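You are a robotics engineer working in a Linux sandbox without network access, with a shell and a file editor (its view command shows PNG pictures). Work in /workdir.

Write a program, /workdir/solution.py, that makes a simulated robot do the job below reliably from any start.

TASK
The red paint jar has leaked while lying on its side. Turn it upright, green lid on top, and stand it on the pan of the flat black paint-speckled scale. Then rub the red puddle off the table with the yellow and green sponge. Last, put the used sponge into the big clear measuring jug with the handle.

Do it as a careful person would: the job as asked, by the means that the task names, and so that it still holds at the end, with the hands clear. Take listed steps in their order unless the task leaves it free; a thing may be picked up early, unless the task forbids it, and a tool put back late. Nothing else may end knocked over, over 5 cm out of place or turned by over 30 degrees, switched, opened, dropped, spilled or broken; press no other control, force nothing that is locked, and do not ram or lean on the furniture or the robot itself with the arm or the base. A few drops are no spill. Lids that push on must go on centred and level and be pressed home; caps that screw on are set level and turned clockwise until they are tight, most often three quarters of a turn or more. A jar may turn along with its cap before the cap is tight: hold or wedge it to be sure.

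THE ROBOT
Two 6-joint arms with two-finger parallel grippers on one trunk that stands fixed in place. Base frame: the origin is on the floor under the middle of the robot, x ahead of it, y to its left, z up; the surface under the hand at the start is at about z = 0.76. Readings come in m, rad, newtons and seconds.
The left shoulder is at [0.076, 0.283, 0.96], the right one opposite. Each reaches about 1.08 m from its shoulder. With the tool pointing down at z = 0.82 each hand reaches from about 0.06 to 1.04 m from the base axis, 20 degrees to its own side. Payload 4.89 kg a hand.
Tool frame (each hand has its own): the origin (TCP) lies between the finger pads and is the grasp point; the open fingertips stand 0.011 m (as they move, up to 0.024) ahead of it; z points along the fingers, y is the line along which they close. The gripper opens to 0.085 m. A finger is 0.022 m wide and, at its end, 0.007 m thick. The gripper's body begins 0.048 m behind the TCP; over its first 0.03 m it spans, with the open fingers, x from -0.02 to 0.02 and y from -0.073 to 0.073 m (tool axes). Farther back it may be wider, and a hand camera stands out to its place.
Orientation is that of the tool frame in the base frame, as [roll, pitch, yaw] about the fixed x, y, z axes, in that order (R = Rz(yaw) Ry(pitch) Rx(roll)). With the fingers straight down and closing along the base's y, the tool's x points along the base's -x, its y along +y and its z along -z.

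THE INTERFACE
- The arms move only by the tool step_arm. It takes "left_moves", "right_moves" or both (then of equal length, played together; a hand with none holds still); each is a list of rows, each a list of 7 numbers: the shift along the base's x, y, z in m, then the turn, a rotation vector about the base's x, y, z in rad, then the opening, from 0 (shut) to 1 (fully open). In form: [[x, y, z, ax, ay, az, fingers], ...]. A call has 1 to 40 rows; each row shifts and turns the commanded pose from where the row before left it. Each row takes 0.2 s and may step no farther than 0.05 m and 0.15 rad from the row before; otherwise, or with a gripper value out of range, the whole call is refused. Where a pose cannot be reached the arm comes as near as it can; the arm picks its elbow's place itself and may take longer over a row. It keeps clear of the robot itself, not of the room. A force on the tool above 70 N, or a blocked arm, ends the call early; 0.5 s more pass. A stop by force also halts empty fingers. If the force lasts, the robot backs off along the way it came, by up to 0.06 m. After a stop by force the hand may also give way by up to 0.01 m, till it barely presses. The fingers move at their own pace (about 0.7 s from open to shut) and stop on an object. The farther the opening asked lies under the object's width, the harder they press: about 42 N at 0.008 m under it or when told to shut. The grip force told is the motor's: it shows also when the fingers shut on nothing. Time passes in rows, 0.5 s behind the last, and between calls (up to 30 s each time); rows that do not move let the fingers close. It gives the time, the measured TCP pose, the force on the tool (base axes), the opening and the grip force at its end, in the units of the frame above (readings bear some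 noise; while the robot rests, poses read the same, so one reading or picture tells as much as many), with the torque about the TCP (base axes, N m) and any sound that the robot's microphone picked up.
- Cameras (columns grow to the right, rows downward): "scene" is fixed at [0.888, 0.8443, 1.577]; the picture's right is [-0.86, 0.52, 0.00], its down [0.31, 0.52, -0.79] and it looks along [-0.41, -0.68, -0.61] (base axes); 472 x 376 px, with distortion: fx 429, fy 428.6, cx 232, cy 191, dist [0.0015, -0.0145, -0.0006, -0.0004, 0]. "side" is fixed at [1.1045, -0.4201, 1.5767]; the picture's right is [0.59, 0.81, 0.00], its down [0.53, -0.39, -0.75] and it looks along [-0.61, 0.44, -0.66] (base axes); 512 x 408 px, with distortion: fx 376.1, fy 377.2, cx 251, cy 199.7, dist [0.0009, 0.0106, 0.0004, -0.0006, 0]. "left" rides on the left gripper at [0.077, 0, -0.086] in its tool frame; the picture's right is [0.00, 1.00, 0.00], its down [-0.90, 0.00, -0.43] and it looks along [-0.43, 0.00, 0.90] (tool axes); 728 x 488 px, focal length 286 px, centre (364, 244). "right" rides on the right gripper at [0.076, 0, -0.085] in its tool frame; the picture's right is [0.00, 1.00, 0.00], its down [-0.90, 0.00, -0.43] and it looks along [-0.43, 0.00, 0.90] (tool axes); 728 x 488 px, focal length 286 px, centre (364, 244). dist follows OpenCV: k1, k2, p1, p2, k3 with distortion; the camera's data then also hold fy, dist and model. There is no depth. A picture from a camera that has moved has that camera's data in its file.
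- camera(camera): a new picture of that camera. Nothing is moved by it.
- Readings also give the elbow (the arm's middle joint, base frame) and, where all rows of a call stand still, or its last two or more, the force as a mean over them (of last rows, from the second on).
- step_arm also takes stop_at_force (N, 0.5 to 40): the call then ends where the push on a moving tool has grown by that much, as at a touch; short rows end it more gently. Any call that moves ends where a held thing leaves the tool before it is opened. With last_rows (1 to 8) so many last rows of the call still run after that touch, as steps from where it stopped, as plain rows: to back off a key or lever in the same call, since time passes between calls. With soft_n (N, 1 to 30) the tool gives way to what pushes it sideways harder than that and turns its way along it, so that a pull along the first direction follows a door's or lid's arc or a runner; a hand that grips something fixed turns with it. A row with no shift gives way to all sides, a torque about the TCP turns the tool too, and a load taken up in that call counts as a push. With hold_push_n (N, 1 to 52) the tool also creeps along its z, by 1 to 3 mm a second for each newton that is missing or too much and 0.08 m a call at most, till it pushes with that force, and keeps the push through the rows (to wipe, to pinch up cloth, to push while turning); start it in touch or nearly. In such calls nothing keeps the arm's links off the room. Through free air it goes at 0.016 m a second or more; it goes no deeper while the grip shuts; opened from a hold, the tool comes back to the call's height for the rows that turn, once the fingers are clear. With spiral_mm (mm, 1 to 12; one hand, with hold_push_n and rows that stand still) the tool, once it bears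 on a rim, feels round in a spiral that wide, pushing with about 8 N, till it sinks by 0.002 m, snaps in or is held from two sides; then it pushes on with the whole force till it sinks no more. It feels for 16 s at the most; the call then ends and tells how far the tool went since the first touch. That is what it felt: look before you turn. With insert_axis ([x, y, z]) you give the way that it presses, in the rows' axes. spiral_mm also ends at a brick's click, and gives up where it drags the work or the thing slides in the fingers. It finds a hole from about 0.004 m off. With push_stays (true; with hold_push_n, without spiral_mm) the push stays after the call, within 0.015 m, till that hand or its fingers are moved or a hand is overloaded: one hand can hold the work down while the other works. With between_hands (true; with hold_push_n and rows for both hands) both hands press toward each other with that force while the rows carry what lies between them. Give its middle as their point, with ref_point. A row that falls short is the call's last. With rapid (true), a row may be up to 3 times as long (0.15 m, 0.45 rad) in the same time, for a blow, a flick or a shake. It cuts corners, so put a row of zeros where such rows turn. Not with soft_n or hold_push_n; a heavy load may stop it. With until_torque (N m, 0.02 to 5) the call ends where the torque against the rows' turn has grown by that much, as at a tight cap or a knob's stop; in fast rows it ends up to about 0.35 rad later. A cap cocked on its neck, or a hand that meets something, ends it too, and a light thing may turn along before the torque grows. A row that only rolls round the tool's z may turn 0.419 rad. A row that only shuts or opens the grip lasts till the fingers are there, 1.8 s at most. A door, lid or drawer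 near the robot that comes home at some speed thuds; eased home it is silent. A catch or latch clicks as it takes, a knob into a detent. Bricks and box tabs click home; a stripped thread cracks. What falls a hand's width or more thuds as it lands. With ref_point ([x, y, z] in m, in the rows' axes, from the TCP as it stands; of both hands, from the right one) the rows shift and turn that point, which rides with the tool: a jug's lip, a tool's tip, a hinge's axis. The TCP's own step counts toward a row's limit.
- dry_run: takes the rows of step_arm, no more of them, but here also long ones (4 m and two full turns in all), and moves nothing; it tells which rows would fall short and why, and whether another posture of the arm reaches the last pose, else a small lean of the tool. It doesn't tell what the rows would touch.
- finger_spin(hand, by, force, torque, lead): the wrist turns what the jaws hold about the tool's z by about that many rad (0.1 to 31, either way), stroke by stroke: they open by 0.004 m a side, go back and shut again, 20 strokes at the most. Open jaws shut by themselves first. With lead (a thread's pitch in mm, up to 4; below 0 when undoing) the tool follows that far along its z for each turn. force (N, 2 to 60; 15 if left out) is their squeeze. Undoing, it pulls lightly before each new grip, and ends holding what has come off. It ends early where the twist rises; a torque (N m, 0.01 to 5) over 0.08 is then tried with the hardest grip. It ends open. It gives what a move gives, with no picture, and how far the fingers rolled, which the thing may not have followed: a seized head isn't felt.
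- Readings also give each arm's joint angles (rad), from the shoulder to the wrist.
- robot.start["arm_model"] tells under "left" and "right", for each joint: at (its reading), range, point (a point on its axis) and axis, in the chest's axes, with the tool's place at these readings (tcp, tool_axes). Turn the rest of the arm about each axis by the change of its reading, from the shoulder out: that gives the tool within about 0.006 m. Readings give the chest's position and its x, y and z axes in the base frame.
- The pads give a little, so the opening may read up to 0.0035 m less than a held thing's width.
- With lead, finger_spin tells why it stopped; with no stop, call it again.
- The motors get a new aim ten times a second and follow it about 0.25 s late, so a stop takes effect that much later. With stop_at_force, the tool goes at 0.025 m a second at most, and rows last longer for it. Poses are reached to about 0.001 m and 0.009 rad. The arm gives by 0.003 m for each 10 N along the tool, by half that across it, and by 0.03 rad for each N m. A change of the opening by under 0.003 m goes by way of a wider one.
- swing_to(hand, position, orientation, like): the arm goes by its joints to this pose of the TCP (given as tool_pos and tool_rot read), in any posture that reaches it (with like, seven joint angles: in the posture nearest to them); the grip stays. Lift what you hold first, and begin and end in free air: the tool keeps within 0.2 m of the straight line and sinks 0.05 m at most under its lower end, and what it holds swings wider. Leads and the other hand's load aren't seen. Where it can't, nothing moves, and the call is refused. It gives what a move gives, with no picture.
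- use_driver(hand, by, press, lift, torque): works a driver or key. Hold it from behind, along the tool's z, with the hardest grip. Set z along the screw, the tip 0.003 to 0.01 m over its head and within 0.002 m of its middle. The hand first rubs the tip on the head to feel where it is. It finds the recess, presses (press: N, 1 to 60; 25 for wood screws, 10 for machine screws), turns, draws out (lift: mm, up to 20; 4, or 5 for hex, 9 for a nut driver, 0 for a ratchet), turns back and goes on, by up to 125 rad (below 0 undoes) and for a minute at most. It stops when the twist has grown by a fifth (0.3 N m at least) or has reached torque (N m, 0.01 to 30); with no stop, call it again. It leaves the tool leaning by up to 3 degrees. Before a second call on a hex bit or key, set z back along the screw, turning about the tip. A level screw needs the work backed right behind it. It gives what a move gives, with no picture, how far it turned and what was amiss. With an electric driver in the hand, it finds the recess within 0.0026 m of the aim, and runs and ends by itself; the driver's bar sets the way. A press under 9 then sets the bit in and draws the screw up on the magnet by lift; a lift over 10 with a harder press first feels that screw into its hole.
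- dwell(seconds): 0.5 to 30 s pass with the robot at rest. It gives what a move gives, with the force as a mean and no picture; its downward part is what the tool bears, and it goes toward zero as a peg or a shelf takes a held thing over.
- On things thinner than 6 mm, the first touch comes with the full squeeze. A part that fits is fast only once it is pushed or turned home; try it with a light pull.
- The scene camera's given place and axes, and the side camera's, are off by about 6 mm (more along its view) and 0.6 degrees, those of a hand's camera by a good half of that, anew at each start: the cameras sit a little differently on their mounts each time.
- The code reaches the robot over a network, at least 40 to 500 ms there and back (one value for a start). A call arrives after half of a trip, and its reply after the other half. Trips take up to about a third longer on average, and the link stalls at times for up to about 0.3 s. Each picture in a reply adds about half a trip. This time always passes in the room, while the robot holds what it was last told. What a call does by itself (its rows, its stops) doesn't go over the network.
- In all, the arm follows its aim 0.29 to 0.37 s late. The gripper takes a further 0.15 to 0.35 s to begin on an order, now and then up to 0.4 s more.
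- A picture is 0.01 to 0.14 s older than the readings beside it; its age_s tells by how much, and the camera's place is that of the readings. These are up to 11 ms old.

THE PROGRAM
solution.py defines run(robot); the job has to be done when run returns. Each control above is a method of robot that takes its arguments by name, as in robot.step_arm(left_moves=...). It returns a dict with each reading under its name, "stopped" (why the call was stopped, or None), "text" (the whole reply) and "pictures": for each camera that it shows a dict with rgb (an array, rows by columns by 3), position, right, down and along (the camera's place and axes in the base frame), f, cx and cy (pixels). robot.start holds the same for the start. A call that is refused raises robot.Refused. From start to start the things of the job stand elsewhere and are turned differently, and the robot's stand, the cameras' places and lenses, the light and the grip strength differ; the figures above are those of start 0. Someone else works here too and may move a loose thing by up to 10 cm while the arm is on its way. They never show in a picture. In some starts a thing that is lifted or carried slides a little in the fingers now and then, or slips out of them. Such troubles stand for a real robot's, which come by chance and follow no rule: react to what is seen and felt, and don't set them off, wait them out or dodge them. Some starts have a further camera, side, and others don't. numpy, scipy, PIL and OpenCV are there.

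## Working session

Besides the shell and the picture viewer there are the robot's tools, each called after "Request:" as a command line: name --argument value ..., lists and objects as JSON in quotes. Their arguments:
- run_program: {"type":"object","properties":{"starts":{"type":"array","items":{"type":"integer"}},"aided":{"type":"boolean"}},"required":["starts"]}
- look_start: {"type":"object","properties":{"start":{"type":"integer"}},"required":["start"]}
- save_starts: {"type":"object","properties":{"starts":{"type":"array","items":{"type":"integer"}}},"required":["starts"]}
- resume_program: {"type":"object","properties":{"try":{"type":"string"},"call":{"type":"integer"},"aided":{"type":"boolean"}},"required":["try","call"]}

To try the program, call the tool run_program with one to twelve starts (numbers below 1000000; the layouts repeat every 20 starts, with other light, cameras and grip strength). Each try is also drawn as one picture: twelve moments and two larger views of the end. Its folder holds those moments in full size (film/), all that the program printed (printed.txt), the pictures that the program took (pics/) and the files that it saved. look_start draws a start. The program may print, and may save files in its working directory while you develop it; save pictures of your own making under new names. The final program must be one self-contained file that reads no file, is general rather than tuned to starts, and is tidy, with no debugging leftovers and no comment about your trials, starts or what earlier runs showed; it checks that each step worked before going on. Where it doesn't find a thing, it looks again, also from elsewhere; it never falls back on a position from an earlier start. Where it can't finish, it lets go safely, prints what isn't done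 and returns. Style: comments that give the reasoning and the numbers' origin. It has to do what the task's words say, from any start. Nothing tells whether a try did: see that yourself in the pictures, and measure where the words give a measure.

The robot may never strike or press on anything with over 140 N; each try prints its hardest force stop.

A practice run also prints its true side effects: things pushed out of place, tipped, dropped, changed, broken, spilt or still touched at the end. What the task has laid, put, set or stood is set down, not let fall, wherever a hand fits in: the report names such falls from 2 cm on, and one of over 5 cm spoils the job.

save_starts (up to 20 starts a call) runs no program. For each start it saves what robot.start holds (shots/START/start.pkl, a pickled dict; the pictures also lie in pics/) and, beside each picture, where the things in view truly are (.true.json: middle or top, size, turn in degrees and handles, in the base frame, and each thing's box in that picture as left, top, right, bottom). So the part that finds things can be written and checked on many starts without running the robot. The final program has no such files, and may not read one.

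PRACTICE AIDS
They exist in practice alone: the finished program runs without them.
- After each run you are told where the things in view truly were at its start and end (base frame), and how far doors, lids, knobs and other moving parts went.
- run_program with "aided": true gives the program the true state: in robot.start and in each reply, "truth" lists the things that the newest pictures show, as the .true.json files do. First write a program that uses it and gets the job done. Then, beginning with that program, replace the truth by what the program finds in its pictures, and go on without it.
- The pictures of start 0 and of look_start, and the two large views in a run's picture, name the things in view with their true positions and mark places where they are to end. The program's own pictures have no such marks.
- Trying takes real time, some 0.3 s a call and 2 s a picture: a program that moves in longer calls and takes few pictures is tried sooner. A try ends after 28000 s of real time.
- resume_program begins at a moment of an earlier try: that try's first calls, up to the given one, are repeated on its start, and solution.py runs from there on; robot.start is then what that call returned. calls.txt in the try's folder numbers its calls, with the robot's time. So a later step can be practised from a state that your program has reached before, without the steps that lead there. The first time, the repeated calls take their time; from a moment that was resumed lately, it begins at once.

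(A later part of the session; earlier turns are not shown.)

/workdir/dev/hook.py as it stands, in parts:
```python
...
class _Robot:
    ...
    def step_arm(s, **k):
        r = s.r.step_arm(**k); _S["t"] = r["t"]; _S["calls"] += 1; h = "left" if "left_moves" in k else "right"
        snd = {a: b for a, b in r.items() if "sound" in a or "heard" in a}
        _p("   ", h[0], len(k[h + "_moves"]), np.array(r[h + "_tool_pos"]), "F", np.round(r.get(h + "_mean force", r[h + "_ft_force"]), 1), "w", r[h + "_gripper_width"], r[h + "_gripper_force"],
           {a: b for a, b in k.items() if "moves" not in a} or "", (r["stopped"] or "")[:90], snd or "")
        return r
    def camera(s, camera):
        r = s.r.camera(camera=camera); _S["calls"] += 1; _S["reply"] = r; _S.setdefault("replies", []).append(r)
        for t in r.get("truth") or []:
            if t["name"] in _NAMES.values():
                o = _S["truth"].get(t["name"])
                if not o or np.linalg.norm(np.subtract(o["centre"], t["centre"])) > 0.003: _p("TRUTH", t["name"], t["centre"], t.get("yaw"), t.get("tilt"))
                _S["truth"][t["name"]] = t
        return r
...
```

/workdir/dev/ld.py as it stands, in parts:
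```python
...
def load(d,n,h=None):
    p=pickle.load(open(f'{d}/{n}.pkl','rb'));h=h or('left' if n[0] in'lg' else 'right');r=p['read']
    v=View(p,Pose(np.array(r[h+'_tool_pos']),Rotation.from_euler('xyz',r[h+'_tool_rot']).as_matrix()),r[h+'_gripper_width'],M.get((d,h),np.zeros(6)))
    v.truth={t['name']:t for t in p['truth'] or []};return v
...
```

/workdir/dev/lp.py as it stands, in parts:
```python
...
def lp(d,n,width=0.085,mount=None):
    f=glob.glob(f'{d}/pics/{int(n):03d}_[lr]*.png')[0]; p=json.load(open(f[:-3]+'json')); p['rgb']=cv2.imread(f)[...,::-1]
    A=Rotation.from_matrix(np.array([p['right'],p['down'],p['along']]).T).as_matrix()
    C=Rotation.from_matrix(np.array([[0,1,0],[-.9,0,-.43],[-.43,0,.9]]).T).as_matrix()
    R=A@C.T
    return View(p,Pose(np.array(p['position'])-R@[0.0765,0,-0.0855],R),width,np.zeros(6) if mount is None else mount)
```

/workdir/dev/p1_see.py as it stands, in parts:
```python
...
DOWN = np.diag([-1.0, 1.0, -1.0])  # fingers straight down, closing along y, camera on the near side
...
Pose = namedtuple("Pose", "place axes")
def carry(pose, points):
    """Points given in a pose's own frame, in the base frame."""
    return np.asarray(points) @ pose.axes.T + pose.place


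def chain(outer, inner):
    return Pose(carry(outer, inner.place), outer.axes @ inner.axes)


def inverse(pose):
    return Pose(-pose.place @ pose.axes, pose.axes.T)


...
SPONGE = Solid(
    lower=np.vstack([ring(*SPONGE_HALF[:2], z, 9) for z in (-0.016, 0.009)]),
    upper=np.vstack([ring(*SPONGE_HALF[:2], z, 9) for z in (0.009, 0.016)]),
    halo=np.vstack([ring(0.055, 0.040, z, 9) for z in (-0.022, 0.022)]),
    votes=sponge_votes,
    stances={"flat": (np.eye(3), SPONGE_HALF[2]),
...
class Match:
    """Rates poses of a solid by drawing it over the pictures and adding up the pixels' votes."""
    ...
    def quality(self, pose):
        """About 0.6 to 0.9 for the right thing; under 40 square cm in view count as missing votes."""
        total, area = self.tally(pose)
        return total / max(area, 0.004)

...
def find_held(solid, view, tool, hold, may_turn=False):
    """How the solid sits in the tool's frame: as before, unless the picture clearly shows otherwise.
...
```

```bash
cd /workdir && sed -n 660,990p solution.py
```

```text
        """Up, over and down to the goal. A wide turn goes by way of the wrist's middle position."""
        here, z = self.pose, self.clear_height()
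        if level_distance(here.place, goal.place) < 0.03 and np.linalg.norm(self.steps_to(here, goal)[3:]) < 0.4:
            return [goal]
        up, over = (at_height(p.place, max(z, p.place[2])) for p in (here, goal))
        poses = [Pose(up, here.axes)] if up[2] > here.place[2] + 0.005 else []
        if abs(heading(-here.axes[:, 0]) - heading(-goal.axes[:, 0])) > 150:
            poses.append(Pose((up + over) / 2, DOWN))
        return poses + ([Pose(over, goal.axes)] if over[2] > goal.place[2] + 0.005 else []) + [goal]

    def travel(self, *goals):
        """To the first of these poses that the arm can reach, which it returns."""
        for goal in goals:
            route = self.route(goal)
            if self.reaches(*route):
                for pose in route:
                    among_things = pose.place[2] < min(self.pose.place[2], self.clear_height()) - 0.015
                    (self.approach if among_things else self.move)(pose)
                return goal
        raise OutOfReach(f"the {self.side} arm can't reach there")

    def park(self, wide=False):
        place = self.home + wide * np.array([-0.1, 0.28 * self.sign, 0])
        if np.linalg.norm(self.pose.place - place) > 0.02:
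            self.travel(Pose(place, DOWN))

    def grip(self, opening):
        self.opening = float(opening)
        self.rest(4)

    def take(self, solid, pose, opening):
        """Close on a solid that has this pose."""
        self.grip(opening)
        if not self.feels_load():
            raise Setback(f"the {self.side} hand closed on nothing")
        hold = chain(inverse(self.pose), pose)
        self.load, self.hold = solid, Pose(hold.place * [1, 0, 1], hold.axes)  # the pads centre it along y

    def release(self, opening=1.0):
        self.load = None
        self.grip(opening)

    def lift(self, height):
        self.move(shifted(self.pose, height * Z), height / 3)

    def back_off(self, distance):
        self.move(shifted(self.pose, -distance * self.pose.axes[:, 2]), 0.015)

    def look(self):
        """The exposure varies by a tenth from picture to picture, so a dazzled one is worth taking again."""
        views = []
        while len(views) < 5 and all(view.white.mean() > 0.05 for view in views):
            picture = self.robot.camera(camera=self.side)["pictures"][self.side]
            views.append(View(picture, self.pose, self.width, self.mount))
        return min(views, key=lambda view: view.white.mean())

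    def hide_in(self, view, body=False):
        """Blank out what this hand holds and, in the other hand's pictures, the hand itself."""
        if self.load:
            view.hide(carry(chain(self.pose, self.hold), self.load.halo))
        if body:
            view.hide(carry(self.pose, box((-0.04, 0.04), (-0.075, 0.075), (-0.14, 0.015))))
            view.hide(carry(self.pose, box((0, 0.1), (-0.03, 0.03), (-0.12, -0.07))))
        return view

    def track_load(self):
        """Look how far the load has slid in the fingers."""
        self.hold = find_held(self.load, self.look(), self.pose, self.hold)

    def air_under_load(self, level):
        return carry(chain(self.pose, self.hold), np.vstack([self.load.lower, self.load.upper]))[:, 2].min() - level

    def set_down(self, level):
        """Lower the load onto the surface at about this level, until that bears its weight."""
        if self.air_under_load(level) > 0.05:
            self.move(shifted(self.pose, (0.04 - self.air_under_load(level)) * Z), 0.01)
        lowest = Pose(at_height(self.pose.place, level + 0.028), self.pose.axes)  # the fingertips stay clear
        for _ in range(3):
            self.feel_to(lowest, 3, pace=0.002)
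            for _ in range(6):  # the stop leaves it barely touching; each further 0.0005 hands over 1.7 N
                self.play([np.r_[-0.0005 * Z, 0, 0, 0]] + [np.zeros(6)] * 3)
                if self.force[2] > -1.5:
                    return
        raise Setback("nothing takes the load's weight")


# ---------------------------------------------------------------- the job

SOLIDS = {"jar": JAR, "sponge": SPONGE}
# Places to look from for a missing thing: a grid over what the two arms reach of the table.
LOOKOUTS = [np.array([x, y, TABLE]) for x in (0.52, 0.76) for y in (-0.28, -0.05, 0.18, 0.42)]

# Openings for the soft sponge: a third less than its width or thickness holds it with 4 to 7 N.
SPONGE_BY_WIDTH, SPONGE_BY_THICKNESS = 0.45, 0.24


class Job:
    def __init__(self, robot):
        self.left, self.right = Hand(robot, "left"), Hand(robot, "right")
        self.seen = {}     # the latest sighting of each thing
        self.doubted = {}  # where a close look last failed to show a thing
        self.stage = None  # free room in which the jar is turned over
        self.dirty = None  # the part of the table that still needs rubbing

    # ---- looking

    def other(self, hand):
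        return self.left if hand is self.right else self.right

    def make_way(self, hand, place):
        """Send the other hand home, or farther out if this place lies near its home."""
        idle = self.other(hand)
        if not idle.load and (idle.pose.place[1] - place[1]) * idle.sign < 0.33:
            idle.park(wide=(idle.home[1] - place[1]) * idle.sign < 0.22)

    def survey(self, hand, names):
        """Calibrate the hand's camera over the middle of the table, and get a first sight of things."""
        side = hand.sign
        self.other(hand).park()
        for x in (0.68, 0.74):
            middle = np.array([x, 0.08 + 0.08 * side, TABLE])
            poses = [aimed(middle, 0.30, tilted(-60 * side, 15)),
                     aimed(middle - 0.02 * X, 0.30, tilted(60 * side, -15)),
                     aimed(middle + 0.06 * X, 0.32, tilted(0, 20)),
                     aimed([0.61, 0.12 + 0.27 * side, TABLE], 0.36, DOWN)]
            views = []
            for pose in poses:
                hand.move(pose)
                views.append(hand.look())
            mount = find_mount(views, middle)
            if mount is not None:
                hand.mount = mount
                break
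        for view in views:
            view.remount(hand.mount)
        for name in names:
            self.find(name, views, np.array([0.66, 0.12 + 0.22 * side, TABLE]), 0.36)

    def level_at(self, place):
        """The height of what lies under this place: the scale's top or the table."""
        scale = self.seen.get("scale")
        on_scale = scale and (abs(carry(inverse(scale), at_height(place, PAN_TOP))[:2]) < SCALE_HALF).all()
        return PAN_TOP if on_scale else TABLE

    def find(self, name, views, near, radius):
        for view in views:
            self.hide_lookalikes(name, view)
        if name in SOLIDS:
            found = find_solid(SOLIDS[name], views, near, radius, self.level_at)
        elif name == "scale":
            found = find_scale(views, near, radius, self.seen.get(name))
        else:
            found = (find_puddle if name == "puddle" else find_jug)(views, near, radius)
        if found:
            self.seen[name] = found
        return found

    def hide_lookalikes(self, name, view):
        """The jar could pass for the puddle or the scale's specks, and puddle and sponge for the jar."""
        if name in ("scale", "puddle") and "jar" in self.seen and self.right.load is not JAR:
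            view.hide(carry(self.seen["jar"], JAR.halo))
        if name == "jar" and "sponge" in self.seen:
            view.hide(carry(self.seen["sponge"], SPONGE.halo))
        if name == "jar" and "puddle" in self.seen:
            place, (half_x, half_y), _ = self.seen["puddle"]
            view.hide(place + box((-half_x, half_x), (-half_y, half_y), (0,)))

    def look_down(self, hand, place):
        """Two views of this place, 0.12 apart; far out, the arm reaches only with a tilted hand."""
        self.make_way(hand, place)
        distance = 0.31 if hand is self.left or place[1] > 0.2 else 0.25  # on the left stand the brushes, 0.2 high
        views = []
        for y in sorted((-0.06, 0.06), key=lambda y: abs(place[1] + y - hand.pose.place[1])):
            target = at_height(place, TABLE) + [0.03, y, 0]
            hand.travel(*(aimed(target, distance / np.cos(np.radians(t)), tilted(0, t)) for t in (0, 15, 30)))
            views.append(hand.hide_in(hand.look()))
        return views

    def locate(self, name, hand=None):
        """Look for a thing where it was last seen, then from all the lookouts, nearest first.

        Unless a hand is named, the nearer one looks first; the other's camera may be less dazzled.
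        """
        last = self.seen[name].place if name in self.seen else (hand or self.right).pose.place
        lookouts = sorted(LOOKOUTS, key=lambda p: level_distance(p, last))
        for swap, place in [*itertools.product((False, True), [last] * (name in self.seen)),
                            *itertools.product((False, True), lookouts)]:
            looker = hand or (self.left if (place[1] > 0.2) != swap else self.right)
            for _ in range(3):  # only a sighting from right above counts
                try:
                    views = self.look_down(looker, place)
                except OutOfReach:
                    break
                found = self.find(name, views, place, 0.2)
                if not found:
                    break
                if level_distance(found.place, place) < 0.06:
                    return found
                place = found.place
        raise GiveUp(f"the {name} is nowhere to be seen")

    def confirm(self, name, view):
        """The last look before touching a thing, from close by."""
        before = self.seen[name]
        found = refit(Match(SOLIDS[name], [view]), before)
        if found and level_distance(found.place, before.place) < 0.025 and found.quality > 0.6 * before.quality:
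            self.seen[name] = found
        elif name not in self.doubted or level_distance(self.doubted.pop(name), before.place) > 0.01:
            self.doubted[name] = before.place
            raise Setback(f"the {name} is no longer where it was")
        return self.seen[name]  # found there anew from above, it counts even if the sun dazzles the close view

    def pan(self):
        return carry(self.seen["scale"], PAN_SHIFT * X)

    # ---- the jar

    def stand_jar(self):
        """One round of work on the jar; True once it is seen standing on the pan."""
        jar = self.locate("jar")
        if self.stage is None:  # off the end of the row of jars, on this side of it
            puddle = self.seen.get("puddle")
            self.stage = puddle.place + [0.12, 0.12, 0] if puddle else jar.place - [0.14, 0.06, 0]
        if jar.stance == "upright" and self.level_at(jar.place) == PAN_TOP:
            self.locate("scale", self.right)
            if level_distance(jar.place, self.pan()) < 0.025:  # its foot then lies wholly on the pan
                return True
        self.locate("scale", self.left)
        self.watch_pan()
        if jar.stance == "upright":
            self.take_by_lid(jar)
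        elif abs(heading(-jar.axes[:, 2])) > 60:
            self.turn_lying_jar(jar)
            return False
        else:
            self.take_lying_jar()
            self.right_the_jar()
        self.put_on_pan()
        return False

    def watch_pan(self):
        """The left hand watches the scale from the side that the right one leaves free."""
        self.left.travel(Pose(self.pan() + [0, 0.16, 0.30], DOWN))

    def take_lying_jar(self):
        """Grip the body with the hand leaning 45 degrees toward the lid.

        A quarter turn then stands the jar up and leaves the hand leaning 45 degrees the other way,
        so that wrist and camera stay clear of the table throughout.
        """
        hand, jar = self.right, self.seen["jar"]
        for _ in range(4):
            yaw = heading(-jar.axes[:, 2])
            hand.travel(*(aimed(jar.place, 0.085, tilted(yaw, tilt)) for tilt in (20, 30)))
            view = hand.look()
            jar = self.confirm("jar", view)
            crowded = crowded_side(view, jar)
            if crowded is None:
                break
            jar = self.shove(jar, crowded)
        else:
            raise Setback("no room for the fingers beside the jar")
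        # 0.013 over the axis, the palm passes just over the lid.
        grasp = Pose(jar.place + 0.013 * Z + 0.002 * jar.axes[:, 2], tilted(heading(-jar.axes[:, 2]), 45))
        hand.move(shifted(grasp, 0.04 * Z), 0.015, within=0.0015)
        hand.approach(grasp)
        hand.take(JAR, jar, 0)
        if abs(hand.width - 2 * JAR_HALF_WIDTH) > 0.008:
            raise Setback("what the hand holds isn't as wide as the jar")

    def shove(self, jar, crowded):
        """Slide the jar 0.04 away from its neighbour, with one fingertip in the groove between them."""
        hand, yaw = self.right, heading(-jar.axes[:, 2])
        # The fingertip, 0.046 off the tool's middle, goes 0.039 off the jar's and 0.01 below its top,
        # by its centre of weight, so that it slides without turning.
        groove = jar.place - 0.007 * crowded - 0.006 * jar.axes[:, 2] + 0.037 * Z
        over = hand.travel(*(Pose(groove + 0.018 * Z, tilted(yaw, tilt)) for tilt in (0, 15)))
        hand.move(over, within=0.0015)
        if hand.feel_to(Pose(groove, over.axes), 6, pace=0.003) > 0.007:
            raise Setback("the finger missed the groove between the jars")
        height = hand.pose.place[2]
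        hand.feel_to(Pose(at_height(groove - 0.042 * crowded, height), over.axes), 15)
        hand.move(shifted(hand.pose, 0.03 * Z + 0.004 * crowded), 0.01)
        self.seen["jar"] = jar._replace(place=jar.place - 0.04 * crowded)
        return self.seen["jar"]

    def carry_pose(self, place, axes):
        """The tool pose that holds the jar over this place with 0.04 of air under it.

        That clears the scale and the lying sponge, and is little to fall.
        """
        hand = self.right
        points = carry(chain(Pose(np.zeros(3), axes), hand.hold), np.vstack([JAR.lower, JAR.upper]))
        return Pose(at_height(place - axes @ hand.hold.place, TABLE + 0.04 - points[:, 2].min()), axes)

    def right_the_jar(self):
        """The arm can't point back at the robot, so half way up the hand swings round to point left."""
        hand, jar = self.right, self.seen["jar"]
        hand.lift(0.02)
        hand.move(self.carry_pose((jar.place + self.stage) / 2, tilted(heading(-jar.axes[:, 2]), 0)), 0.015)
        hand.move(self.carry_pose(self.stage, tilted(-70, 0)), 0.015)
        hand.move(self.carry_pose(self.stage, tilted(-70, -45)), 0.015)

    def turn_lying_jar(self, jar):
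        """Lay a jar whose lid points away from the robot down again with its lid to the robot."""
        hand, yaw = self.right, heading(-jar.axes[:, 2])
        start = wrap(yaw, 180) if abs(yaw) > 110 else yaw
        hand.travel(Pose(jar.place + 0.085 * Z, tilted(start, 0)))
        jar = self.confirm("jar", hand.look())
        hand.move(Pose(jar.place + 0.055 * Z, hand.pose.axes), 0.015, within=0.0015)
        hand.approach(Pose(jar.place + 0.004 * Z, hand.pose.axes))
        hand.take(JAR, jar, 0)
        hand.lift(0.02)
        swing = yaw - np.sign(yaw) * (40 if abs(yaw) > 110 else 0)  # the wrist has no full half turn to spare
        hand.move(self.carry_pose(jar.place, hand.pose.axes), 0.015)
        hand.move(self.carry_pose(self.stage + 0.04 * X, hand.pose.axes), 0.015)
        for part in (0.5, 1):
            hand.move(self.carry_pose(self.stage + 0.04 * X, tilted(start - part * swing, 0)))
        self.put_jar_down()

    def take_by_lid(self, jar):
        hand = self.right
        top = jar.place + 0.066 * Z
        over = hand.travel(*(Pose(top + 0.06 * Z, tilted(yaw, 0)) for yaw in (0, 45, -45)))
        jar = self.confirm("jar", hand.look())
        grasp = Pose(at_height(jar.place, top[2] - 0.008), over.axes)  # the fingertips end at the lid's lower edge
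        hand.move(shifted(grasp, 0.03 * Z), 0.015, within=0.002)
        hand.approach(grasp, within=0.005)
        hand.take(JAR, jar, 0)
        hand.lift(0.02)
```

View /workdir/runs/030_start31004/film.png

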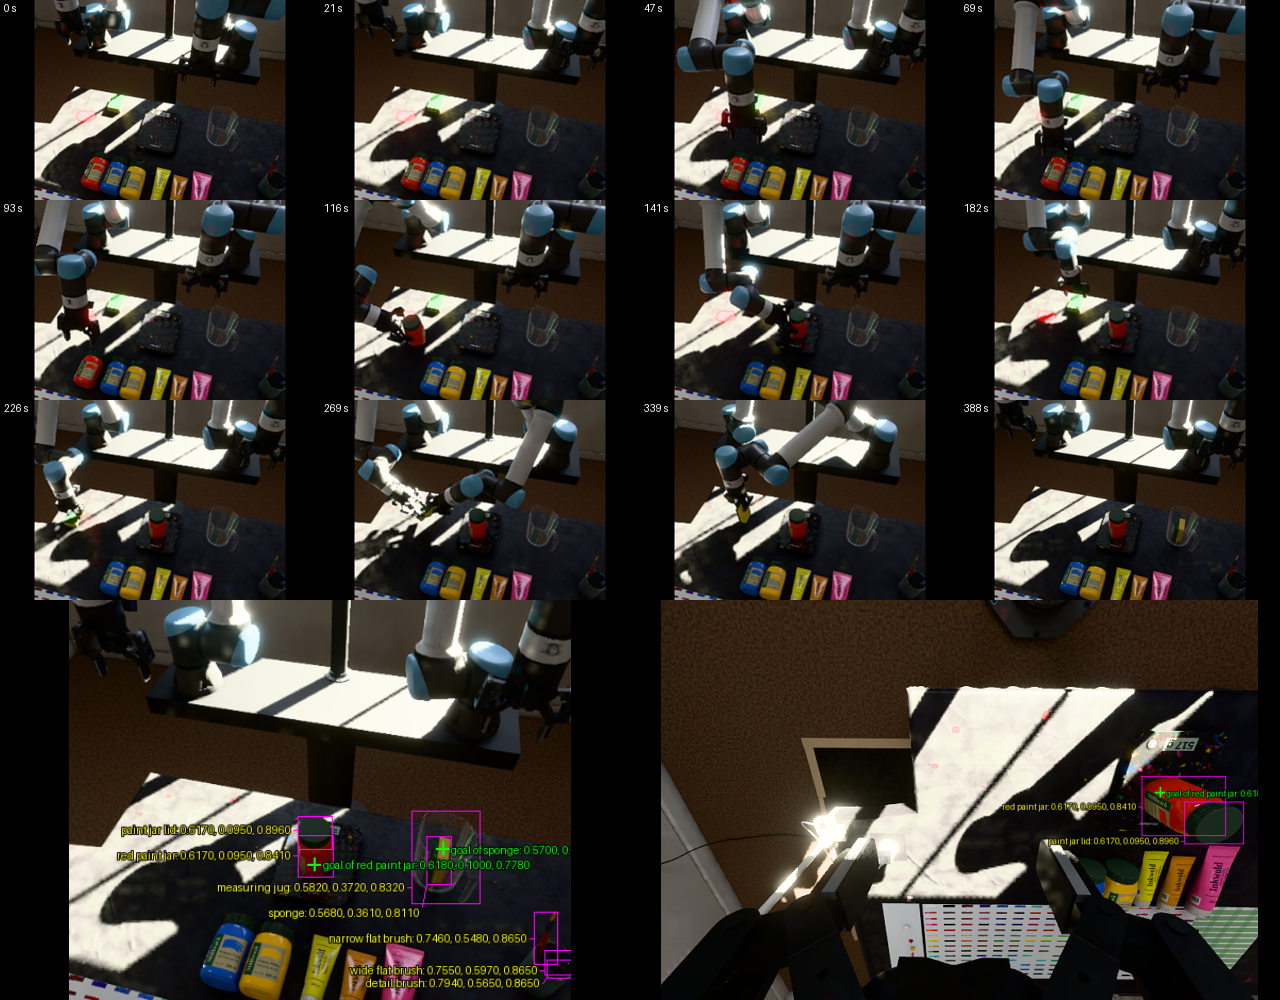

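```bash
cd /workdir && cat dev/lp.py; for s in 31004 552119 42105; do echo == $s; sed -n 122,152p runs/030_start$s/calls.txt | tr '\n' ';'; echo; ls runs/030_start$s/pics | grep png | awk -F_ '$1>125 && $1<165' | tr '\n' ' '; echo; ls runs/030_start$s/film; done
```

```text
# views from a clean run's pics
from lv import *
import json
def lp(d,n,width=0.085,mount=None):
    f=glob.glob(f'{d}/pics/{int(n):03d}_[lr]*.png')[0]; p=json.load(open(f[:-3]+'json')); p['rgb']=cv2.imread(f)[...,::-1]
    A=Rotation.from_matrix(np.array([p['right'],p['down'],p['along']]).T).as_matrix()
    C=Rotation.from_matrix(np.array([[0,1,0],[-.9,0,-.43],[-.43,0,.9]]).T).as_matrix()
    R=A@C.T
    return View(p,Pose(np.array(p['position'])-R@[0.0765,0,-0.0855],R),width,np.zeros(6) if mount is None else mount)
== 31004
122 246.8 s camera;123 247.0 s camera;124 249.0 s step_arm;125 249.1 s camera;126 249.3 s camera;127 253.5 s step_arm;128 255.6 s step_arm;129 255.7 s dry_run;130 259.2 s step_arm;131 261.6 s step_arm;132 262.9 s step_arm;133 266.2 s step_arm;134 269.1 s step_arm;135 271.5 s step_arm;136 274.0 s step_arm;137 274.1 s camera;138 274.3 s camera;139 274.4 s camera;140 274.6 s camera;141 274.8 s camera;142 276.6 s step_arm;143 279.5 s step_arm;144 281.4 s step_arm;145 283.2 s step_arm;146 285.5 s step_arm;147 287.0 s step_arm;148 288.7 s step_arm;149 290.0 s step_arm;150 291.5 s step_arm;151 291.6 s dry_run;152 294.9 s step_arm;
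131_right.png 150_right.png 151_right.png 153_right.png 154_right.png 
00_0s.png
01_21s.png
02_47s.png
03_69s.png
04_93s.png
05_116s.png
06_141s.png
07_182s.png
08_226s.png
09_269s.png
10_339s.png
11_388s.png
== 552119
122 246.0 s step_arm;123 247.9 s step_arm;124 250.6 s step_arm;125 250.7 s camera;126 252.7 s step_arm;127 252.8 s camera;128 253.0 s camera;129 253.2 s camera;130 257.4 s step_arm;131 259.3 s step_arm;132 259.4 s dry_run;133 262.9 s step_arm;134 265.2 s step_arm;135 266.6 s step_arm;136 267.9 s step_arm;137 271.2 s step_arm;138 274.2 s step_arm;139 276.3 s step_arm;140 278.8 s step_arm;141 278.9 s camera;142 281.0 s step_arm;143 283.7 s step_arm;144 285.6 s step_arm;145 287.3 s step_arm;146 289.6 s step_arm;147 291.1 s step_arm;148 292.9 s step_arm;149 294.2 s step_arm;150 295.7 s step_arm;151 295.8 s dry_run;152 298.9 s step_arm;
128_right.png 134_right.png 153_right.png 155_right.png 156_right.png 157_right.png 
00_0s.png
01_21s.png
02_48s.png
03_70s.png
04_93s.png
05_118s.png
06_142s.png
07_185s.png
08_230s.png
09_274s.png
10_344s.png
11_392s.png
== 42105
122 284.4 s step_arm;123 287.4 s step_arm;124 287.8 s camera;125 290.3 s step_arm;126 290.6 s camera;127 295.4 s step_arm;128 297.8 s step_arm;129 298.2 s dry_run;130 302.1 s step_arm;131 304.9 s step_arm;132 306.5 s step_arm;133 308.1 s step_arm;134 311.8 s step_arm;135 314.4 s step_arm;136 316.9 s step_arm;137 319.7 s step_arm;138 320.1 s camera;139 320.7 s camera;140 323.2 s step_arm;141 326.3 s step_arm;142 326.6 s dry_run;143 330.7 s step_arm;144 332.3 s step_arm;145 332.7 s camera;146 334.5 s step_arm;147 341.6 s step_arm;148 343.8 s step_arm;149 344.2 s camera;150 346.5 s step_arm;151 346.9 s camera;152 349.8 s step_arm;
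126_right.png 130_right.png 136_right.png 155_right.png 157_right.png 
00_0s.png
01_19s.png
02_49s.png
03_67s.png
04_88s.png
05_116s.png
06_139s.png
07_183s.png
08_219s.png
09_265s.png
10_332s.png
11_386s.png
```

View /workdir/dev/v_ends030.png

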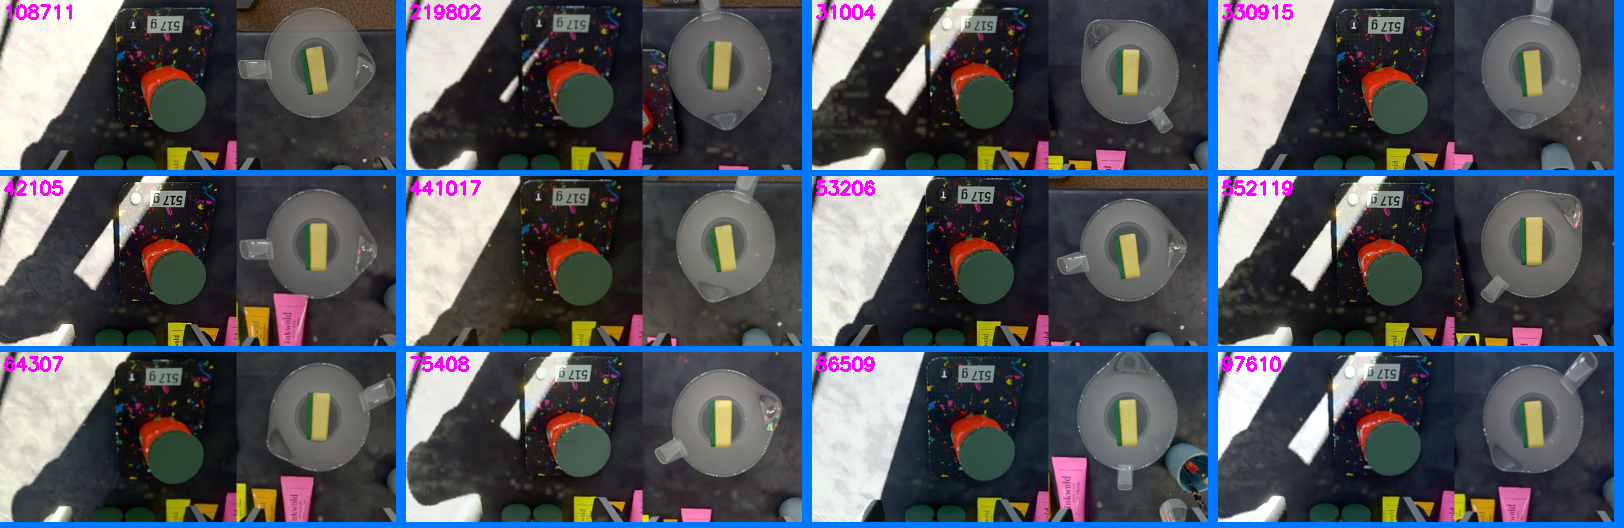

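```bash
cd /workdir && for s in 31004 552119 42105 53206; do echo == $s; ls runs/030_start$s/pics | grep png | tr '\n' ' '; echo; done; cat runs/030_start31004/pics/150_right.json
```

```text
== 31004
000_left.png 000_right.png 000_scene.png 000_side.png 004_left.png 007_left.png 009_left.png 012_left.png 017_right.png 020_right.png 022_right.png 023_right.png 026_right.png 030_right.png 035_right.png 041_left.png 044_left.png 052_right.png 069_right.png 080_right.png 085_left.png 086_right.png 101_right.png 104_right.png 108_right.png 111_right.png 112_right.png 115_right.png 118_right.png 122_right.png 125_right.png 131_right.png 150_right.png 151_right.png 153_right.png 154_right.png 167_right.png 168_right.png 169_right.png 170_right.png 171_right.png 184_left.png 187_left.png 190_left.png 194_right.png 197_right.png 202_left.png 205_left.png 209_left.png 210_left.png 214_left.png 215_left.png 219_left.png 220_left.png 221_left.png 231_left.png 236_left.png 238_left.png 243_left.png 244_left.png 247_left.png 250_left.png 256_right.png 259_right.png 262_right.png 265_right.png 
== 552119
000_left.png 000_right.png 000_scene.png 000_side.png 004_left.png 007_left.png 009_left.png 012_left.png 017_right.png 018_right.png 021_right.png 022_right.png 024_right.png 027_right.png 031_right.png 036_right.png 042_left.png 045_left.png 053_right.png 070_right.png 081_right.png 087_left.png 088_right.png 103_right.png 106_right.png 110_right.png 113_right.png 116_right.png 117_right.png 118_right.png 121_right.png 125_right.png 128_right.png 134_right.png 153_right.png 155_right.png 156_right.png 157_right.png 171_right.png 184_left.png 187_left.png 190_left.png 194_right.png 197_right.png 198_right.png 203_left.png 206_left.png 210_left.png 214_left.png 218_left.png 228_left.png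 233_left.png 236_left.png 241_left.png 244_left.png 247_left.png 252_right.png 256_right.png 259_right.png 262_right.png 263_right.png 264_right.png 
== 42105
000_left.png 000_right.png 000_scene.png 000_side.png 005_left.png 008_left.png 010_left.png 013_left.png 018_right.png 021_right.png 023_right.png 026_right.png 030_right.png 035_right.png 041_left.png 042_left.png 046_left.png 054_right.png 072_right.png 083_right.png 084_right.png 086_right.png 091_left.png 092_right.png 105_right.png 109_right.png 112_right.png 115_right.png 119_right.png 122_right.png 123_right.png 126_right.png 130_right.png 136_right.png 155_right.png 157_right.png 171_right.png 172_right.png 179_left.png 183_left.png 185_left.png 191_left.png 194_left.png 197_left.png 204_right.png 207_right.png 210_right.png 213_right.png 
== 53206
000_left.png 000_right.png 000_scene.png 000_side.png 004_left.png 007_left.png 009_left.png 012_left.png 017_right.png 019_right.png 022_right.png 025_right.png 029_right.png 034_right.png 040_left.png 041_left.png 044_left.png 045_left.png 046_left.png 054_right.png 071_right.png 081_right.png 083_right.png 084_right.png 089_left.png 090_right.png 103_right.png 107_right.png 110_right.png 113_right.png 117_right.png 120_right.png 123_right.png 126_right.png 132_right.png 152_right.png 153_right.png 155_right.png 168_right.png 169_right.png 170_right.png 176_left.png 181_left.png 183_left.png 189_left.png 192_left.png 195_left.png 199_right.png 202_right.png 206_right.png 209_right.png 
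{"position": [0.5579, -0.1277, 0.9694], "right": [0.0004, 1.0, 0.0012], "down": [0.902, -0.0009, 0.4317], "along": [0.4317, 0.0009, -0.902], "f": 285.7, "cx": 364.0, "cy": 244.0, "age_s": 0.042}
```

```bash
cd /workdir && python - <<'E'
import cv2,numpy as np
rows=[]
for s,ns in ((31004,(153,167,184,187)),(552119,(155,171,184,187)),(42105,(155,171,179,183)),(53206,(153,168,176,181))):
    r=[]
    for n in ns:
        import glob
        f=glob.glob(f'runs/030_start{s}/pics/{n:03d}_*.png')[0]
        im=cv2.resize(cv2.imread(f),(436,292),interpolation=cv2.INTER_AREA)
        cv2.putText(im,f'{s} {n}',(4,16),0,0.5,(255,0,255),2); r.append(im)
    rows.append(np.hstack(r))
cv2.imwrite('dev/v.png',np.vstack(rows))
E
```

```text
(no output)
```

View /workdir/dev/v.png

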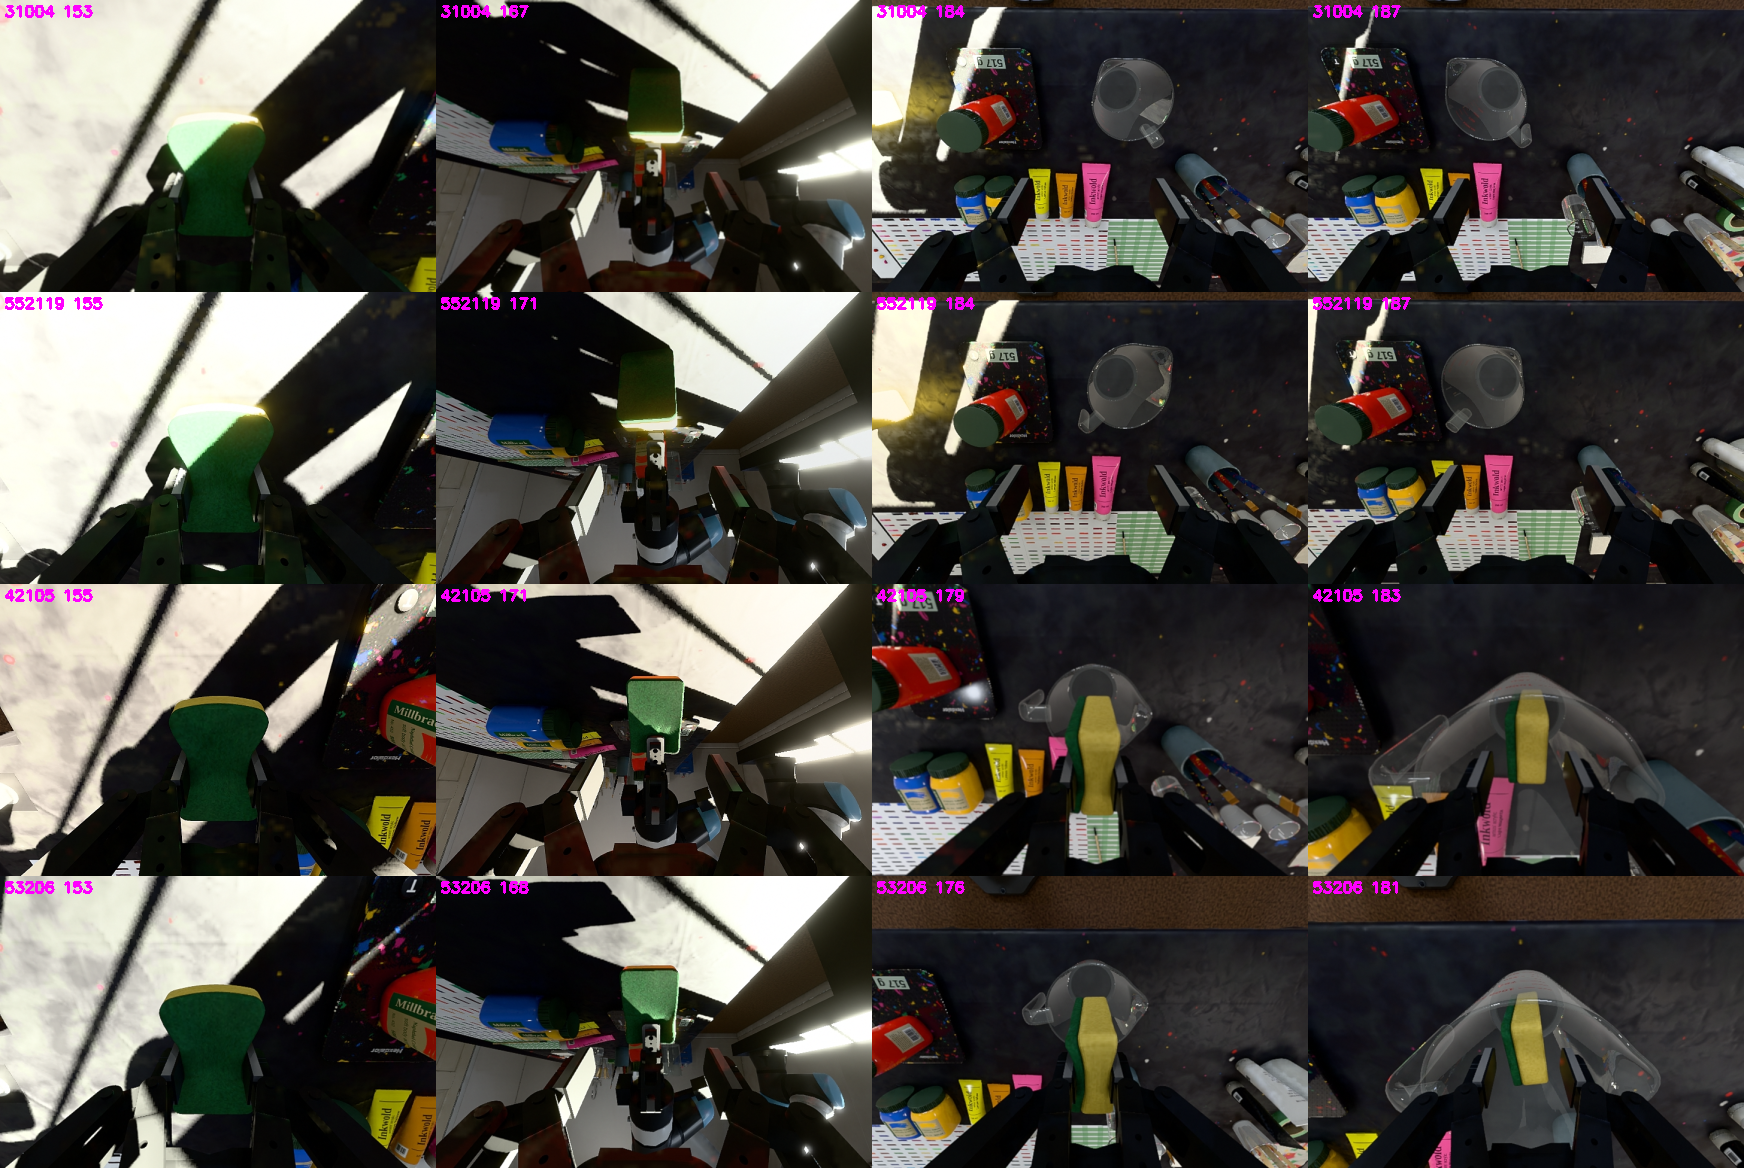

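```bash
cd /workdir/dev && cat lv.py | head -30; cat > held.py <<'E'
from lp import *
import sys,glob,json,re
# the picture of track_load before the hand-over: last right pictures with the tool 0.07 over the table, pointing down
for d in sorted(glob.glob('../runs/029_*')+glob.glob('../runs/030_*')):
    out=[]
    for f in sorted(glob.glob(d+'/pics/*_right.json')):
        n=int(f.split('/')[-1][:3])
        p=json.load(open(f))
        if abs(p['position'][2]-(0.83+0.0855))<0.004 and abs(p['along'][1])<0.02 and n>110:
            v=lp(d,n,0.04)
            hold0=chain(inverse(Pose(np.array([0,0,0.030]),DOWN)),Pose(np.array([0,0,0.016]),np.eye(3)))
            h=find_held(SPONGE,v,v.tool,hold0)
            m=Match(SPONGE,[v],carry(v.tool,hold0.place))
            out.append((n,np.round((h.place-hold0.place)*1000).astype(int).tolist(),round(m.quality(chain(v.tool,hold0)),2),round(m.quality(chain(v.tool,h)),2),round(float(v.white.mean()),3)))
    print(d[8:],out)
E
python held.py
```

```text
import pickle,glob,time,sys,os
exec(open('/workdir/dev/p1_see.py').read())
np.set_printoptions(precision=3,suppress=True,linewidth=200)
GAIN=float(os.environ.get('GAIN',1))
def lv(d,n):
    f=glob.glob(f'{d}/v{int(n):03d}?.pkl')[0];p=pickle.load(open(f,'rb'))
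    if GAIN!=1: p['picture']=dict(p['picture'],rgb=np.uint8(np.clip(p['picture']['rgb']*GAIN,0,255)))
    v=View(p['picture'],Pose(*p['tool']),p['width'],p['mount']);v.truth={t['name']:t for t in p['truth'] or []};v.width=p['width'];return v
def draw(v,solid=None,pose=None,gain=1.0,crop=None,zoom=2):
    im=np.uint8(np.clip(255*(v.rgb/255.)**(1/gain),0,255))[...,::-1].copy()
    im=cv2.resize(im,None,fx=zoom,fy=zoom,interpolation=cv2.INTER_CUBIC)
    if solid:
        for part,c in((solid.lower,(255,0,255)),(solid.upper,(255,255,0))):
            cv2.polylines(im,[np.int32(v.outline(carry(pose,part))*zoom)],True,c,1,cv2.LINE_AA,4)
    if crop is not None:
        c=np.int32(v.project(crop[0])*zoom);r=crop[1]*zoom
        im=cv2.copyMakeBorder(im,r,r,r,r,cv2.BORDER_CONSTANT);c=np.clip(c,0,np.array(im.shape[1::-1])-2*r);im=im[c[1]:c[1]+2*r,c[0]:c[0]+2*r]
    return im
def sheet(ims,cols,out='dev/v.png'):
    h=max(i.shape[0] for i in ims);w=max(i.shape[1] for i in ims)
    ims=[cv2.copyMakeBorder(i,0,h-i.shape[0],0,w-i.shape[1],cv2.BORDER_CONSTANT) for i in ims]
    while len(ims)%cols:ims.append(np.zeros_like(ims[0]))
    cv2.imwrite(out,np.vstack([np.hstack(ims[i:i+cols]) for i in range(0,len(ims),cols)]))
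029_start7012 [(195, [6, 0, 0], np.float64(0.45), np.float64(0.58), 0.044)]
029_start7113 [(161, [1, 0, 3], np.float64(0.7), np.float64(0.78), 0.087), (162, [1, 0, 4], np.float64(0.67), np.float64(0.76), 0.013)]
029_start7214 [(173, [4, 0, 2], np.float64(0.7), np.float64(0.82), 0.065), (174, [4, 0, 2], np.float64(0.71), np.float64(0.83), 0.087), (175, [3, 0, 2], np.float64(0.71), np.float64(0.83), 0.085), (176, [4, 0, 2], np.float64(0.7), np.float64(0.82), 0.056), (177, [4, 0, 2], np.float64(0.7), np.float64(0.82), 0.057)]
029_start7315 [(192, [3, 0, 6], np.float64(0.52), np.float64(0.65), 0.154), (193, [3, 0, 6], np.float64(0.52), np.float64(0.66), 0.294), (194, [3, 0, 6], np.float64(0.51), np.float64(0.64), 0.0)]
029_start7416 [(165, [2, 0, 4], np.float64(0.72), np.float64(0.84), 0.0)]
029_start7517 [(179, [-1, 0, 6], np.float64(0.72), np.float64(0.83), 0.001)]
029_start7618 [(163, [0, 0, 0], np.float64(0.77), np.float64(0.77), 0.117), (164, [0, 0, 0], np.float64(0.77), np.float64(0.77), 0.211), (165, [0, 0, 0], np.float64(0.79), np.float64(0.79), 0.337), (166, [0, 0, 0], np.float64(0.77), np.float64(0.77), 0.165), (167, [0, 0, 0], np.float64(0.77), np.float64(0.77), 0.084)]
029_start7719 [(211, [6, 0, 4], np.float64(0.53), np.float64(0.68), 0.423), (212, [3, 0, 6], np.float64(0.49), np.float64(0.58), 0.429), (213, [4, 0, 5], np.float64(0.5), np.float64(0.58), 0.428), (214, [9, 0, 2], np.float64(0.5), np.float64(0.68), 0.391), (215, [8, 0, 2], np.float64(0.5), np.float64(0.68), 0.4)]
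029_start7800 [(175, [4, 0, 2], np.float64(0.69), np.float64(0.8), 0.1), (176, [3, 0, 3], np.float64(0.71), np.float64(0.79), 0.32), (177, [4, 0, 2], np.float64(0.69), np.float64(0.8), 0.098), (178, [3, 0, 3], np.float64(0.71), np.float64(0.8), 0.309), (179, [0, 0, 0], np.float64(0.72), np.float64(0.72), 0.352)]
029_start7901 [(159, [5, 0, 1], np.float64(0.56), np.float64(0.66), 0.0)]
029_start8002 [(162, [3, 0, 8], np.float64(0.58), np.float64(0.82), 0.009)]
029_start8103 [(153, [8, 0, 0], np.float64(0.49), np.float64(0.85), 0.009)]
030_start108711 [(165, [5, 0, 2], np.float64(0.68), np.float64(0.83), 0.239), (166, [5, 0, 2], np.float64(0.66), np.float64(0.83), 0.002)]
030_start219802 [(152, [4, 0, 1], np.float64(0.71), np.float64(0.81), 0.005)]
030_start31004 [(153, [3, 0, 5], np.float64(0.43), np.float64(0.55), 0.055), (154, [3, 0, 5], np.float64(0.42), np.float64(0.55), 0.0)]
030_start330915 [(173, [0, 0, 0], np.float64(0.64), np.float64(0.64), 0.018)]
030_start42105 [(157, [2, 0, 6], np.float64(0.5), np.float64(0.64), 0.0)]
030_start441017 [(161, [3, 0, 1], np.float64(0.7), np.float64(0.8), 0.008)]
030_start53206 [(155, [6, 0, 0], np.float64(0.63), np.float64(0.79), 0.031)]
030_start552119 [(155, [0, 0, 0], np.float64(0.55), np.float64(0.55), 0.34), (156, [0, 0, 0], np.float64(0.55), np.float64(0.55), 0.083), (157, [0, 0, 0], np.float64(0.54), np.float64(0.54), 0.0)]
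030_start64307 [(153, [0, 0, 0], np.float64(0.82), np.float64(0.82), 0.0)]
030_start75408 [(164, [6, 0, 6], np.float64(0.36), np.float64(0.57), 0.032)]
030_start86509 [(167, [7, 0, 4], np.float64(0.52), np.float64(0.73), 0.025)]
030_start97610 [(171, [8, 0, 4], np.float64(0.43), np.float64(0.65), 0.068), (172, [8, 0, 5], np.float64(0.43), np.float64(0.65), 0.036)]
```

```bash
cd /workdir && cat > dev/probe.py <<'E'
import numpy as np
from scipy.spatial.transform import Rotation
def show(robot, tag, r):
    print(tag, "stopped:", r.get("stopped"), "| L", np.round(r["left_tool_pos"],4), r["left_gripper_width"], r["left_gripper_force"], r["left_ft_force"],
          "| R", np.round(r["right_tool_pos"],4), r["right_gripper_width"], r["right_gripper_force"], r["right_ft_force"])
    for cam in ("left", "right"):
        c = robot.camera(camera=cam)
        for t in c.get("truth") or []:
            if t["name"] == "sponge":
                p = np.array(t.get("middle", t.get("top")))
                print("   ", cam, {k: v for k, v in t.items() if k not in ("box", "name")}, end=" ")
                for s in ("left", "right"):
                    R = Rotation.from_euler("xyz", r[s + "_tool_rot"]).as_matrix()
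                    print(s, np.round((p - r[s + "_tool_pos"]) @ R * 1000, 1), end=" ")
                print()
def run(robot):
    show(robot, "start", robot.start)
    r = robot.step_arm(left_moves=[[0,0,0,0,0,0,0.24]]*4); show(robot, "took", r)
    r = robot.step_arm(right_moves=[[0,0,0,0,0,0,0.9]]*4); show(robot, "released", r)
    R = Rotation.from_euler("xyz", r["right_tool_rot"]).as_matrix()
    for i in range(2):
        r = robot.step_arm(right_moves=[[*map(float,-0.0143*R[:,2]),0,0,0,0.9]]*3); show(robot, "back", r)
E
cp dev/probe.py solution.py
```

```text
(no output)
```

Request:
resume_program --try "030_start31004" --call 133 --aided true

```text
start 31004: the program crashed; ended at 266 s after 1 calls; force stops 0; side effects: sponge is still touched; picture: runs/031_start31004/film.png
truly, at the start (base frame, m): red paint jar middle [0.863, -0.089, 0.796], turned 90.0 degrees; paint scale pan top [0.618, 0.1, 0.778], turned -90.0 degrees; sponge middle [0.499, -0.144, 0.776]; measuring jug middle [0.582, 0.372, 0.832], turned 38.0 degrees; paint scale middle [0.6, 0.1, 0.769], turned -90.0 degrees; paint scale tare button middle [0.514, 0.045, 0.779], slid to -0.0 (shut 0.0, open 0.002); paint jar lid middle [0.81, 0.065, 0.796], turned 90.0 degrees; narrow flat brush middle [0.746, 0.548, 0.865], turned -40.0 degrees; lemon paint tube middle [0.851, 0.161, 0.773], turned -91.0 degrees; magenta paint tube middle [0.852, 0.315, 0.777], turned -92.0 degrees; ochre paint tube middle [0.866, 0.233, 0.773], turned -92.0 degrees
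truly, at the end (base frame, m): red paint jar middle [0.617, 0.095, 0.841], turned 20.0 degrees; paint scale pan top [0.618, 0.1, 0.778], turned -90.0 degrees; sponge middle [0.606, -0.144, 0.84]; measuring jug middle [0.582, 0.372, 0.832], turned 38.0 degrees; paint scale tare button middle [0.514, 0.045, 0.779], slid to -0.0 (shut 0.0, open 0.002); paint jar lid middle [0.617, 0.095, 0.896], turned 20.0 degrees; paint jar lid middle [0.809, -0.011, 0.796], turned 90.0 degrees; paint scale middle [0.6, 0.1, 0.769], turned -90.0 degrees; paint jar lid middle [0.81, 0.065, 0.796], turned 90.0 degrees; blue paint jar middle [0.864, -0.011, 0.796], turned 90.0 degrees; yellow paint jar middle [0.865, 0.065, 0.796], turned 90.0 degrees; lamp adapter middle [0.774, -0.492, 0.782], turned 90.0 degrees; lemon paint tube middle [0.851, 0.161, 0.773], turned -91.0 degrees; lemon tube lid middle [0.928, 0.159, 0.783], turned to -0.0 degrees (shut 0.0, open 150.0)
truly, parts that move: paint scale tare button slides from 0 (shut) to 2 (open) mm: -0 at the start, -0 to -0 on the way, -0 at the end; lemon tube lid turns from 0 (shut) to 150 (open) degrees: -0 at the start, -0 to -0 on the way, -0 at the end; ochre tube lid turns from 0 (shut) to 150 (open) degrees: -0 at the start, -0 to -0 on the way, -0 at the end; magenta tube lid turns from 0 (shut) to 150 (open) degrees: 0 at the start, 0 to 0 on the way, 0 at the end; clamp lamp key slides from 0 (shut) to 2 (open) mm: -0 at the start, -0 to -0 on the way, -0 at the end
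start stopped: None | L [ 0.6069 -0.1174  0.8698] 0.0643 0.0 [-0.3, -0.4, 0.5] | R [ 0.6057 -0.1616  0.8539] 0.0396 6.9 [0.1, -0.5, 1.0]
    left {'centre': [0.606, -0.144, 0.84], 'corners': [[0.574, -0.105, 0.862], [0.578, -0.185, 0.819], [0.635, -0.184, 0.819], [0.638, -0.105, 0.861]], 'top_z': 0.884} Traceback (most recent call last):
  File "<frozen runpy>", line 203, in _run_module_as_main
  File "<frozen runpy>", line 88, in _run_code
  File "solution.py", line 17, in run
    show(robot, "start", robot.start)
    ~~~~^^^^^^^^^^^^^^^^^^^^^^^^^^^^^
  File "solution.py", line 14, in show
    print(s, np.round((p - r[s + "_tool_pos"]) @ R * 1000, 1), end=" ")
                       ~~^~~~~~~~~~~~~~~~~~~~
TypeError: unsupported operand type(s) for -: 'NoneType' and 'float'
```

```bash
cd /workdir && cat > dev/probe.py <<'E'
import numpy as np
from scipy.spatial.transform import Rotation
def show(robot, tag, r):
    print(tag, "stopped:", r.get("stopped"), "| L", np.round(r["left_tool_pos"],4), r["left_gripper_width"], r["left_gripper_force"], r["left_ft_force"],
          "| R", np.round(r["right_tool_pos"],4), r["right_gripper_width"], r["right_gripper_force"], r["right_ft_force"])
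    c = robot.camera(camera="right")
    for t in c.get("truth") or []:
        if t["name"] == "sponge":
            p = np.array(t["centre"]); k = np.array(t["corners"])
            e = max((k[0]-k[1], k[1]-k[2]), key=np.linalg.norm)
            for s in ("left", "right"):
                R = Rotation.from_euler("xyz", r[s + "_tool_rot"]).as_matrix()
                print("   ", s, np.round((p - r[s + "_tool_pos"]) @ R * 1000, 1), np.round(e @ R / np.linalg.norm(e), 2), end=" ")
            print(p, t["top_z"])
def run(robot):
    r = robot.start
    show(robot, "start", r)
    if r["left_tool_pos"][2] < 0.88:
        r = robot.step_arm(left_moves=[[0,0,0,0,0,0,0.24]]*4); show(robot, "took", r)
        r = robot.step_arm(right_moves=[[0,0,0,0,0,0,0.9]]*4); show(robot, "released", r)
        R = Rotation.from_euler("xyz", r["right_tool_rot"]).as_matrix()
        for i in range(2):
            r = robot.step_arm(right_moves=[[*map(float,-0.0143*R[:,2]),0,0,0,0.9]]*3); show(robot, "back", r)
E
cp dev/probe.py solution.py
```

```text
(no output)
```

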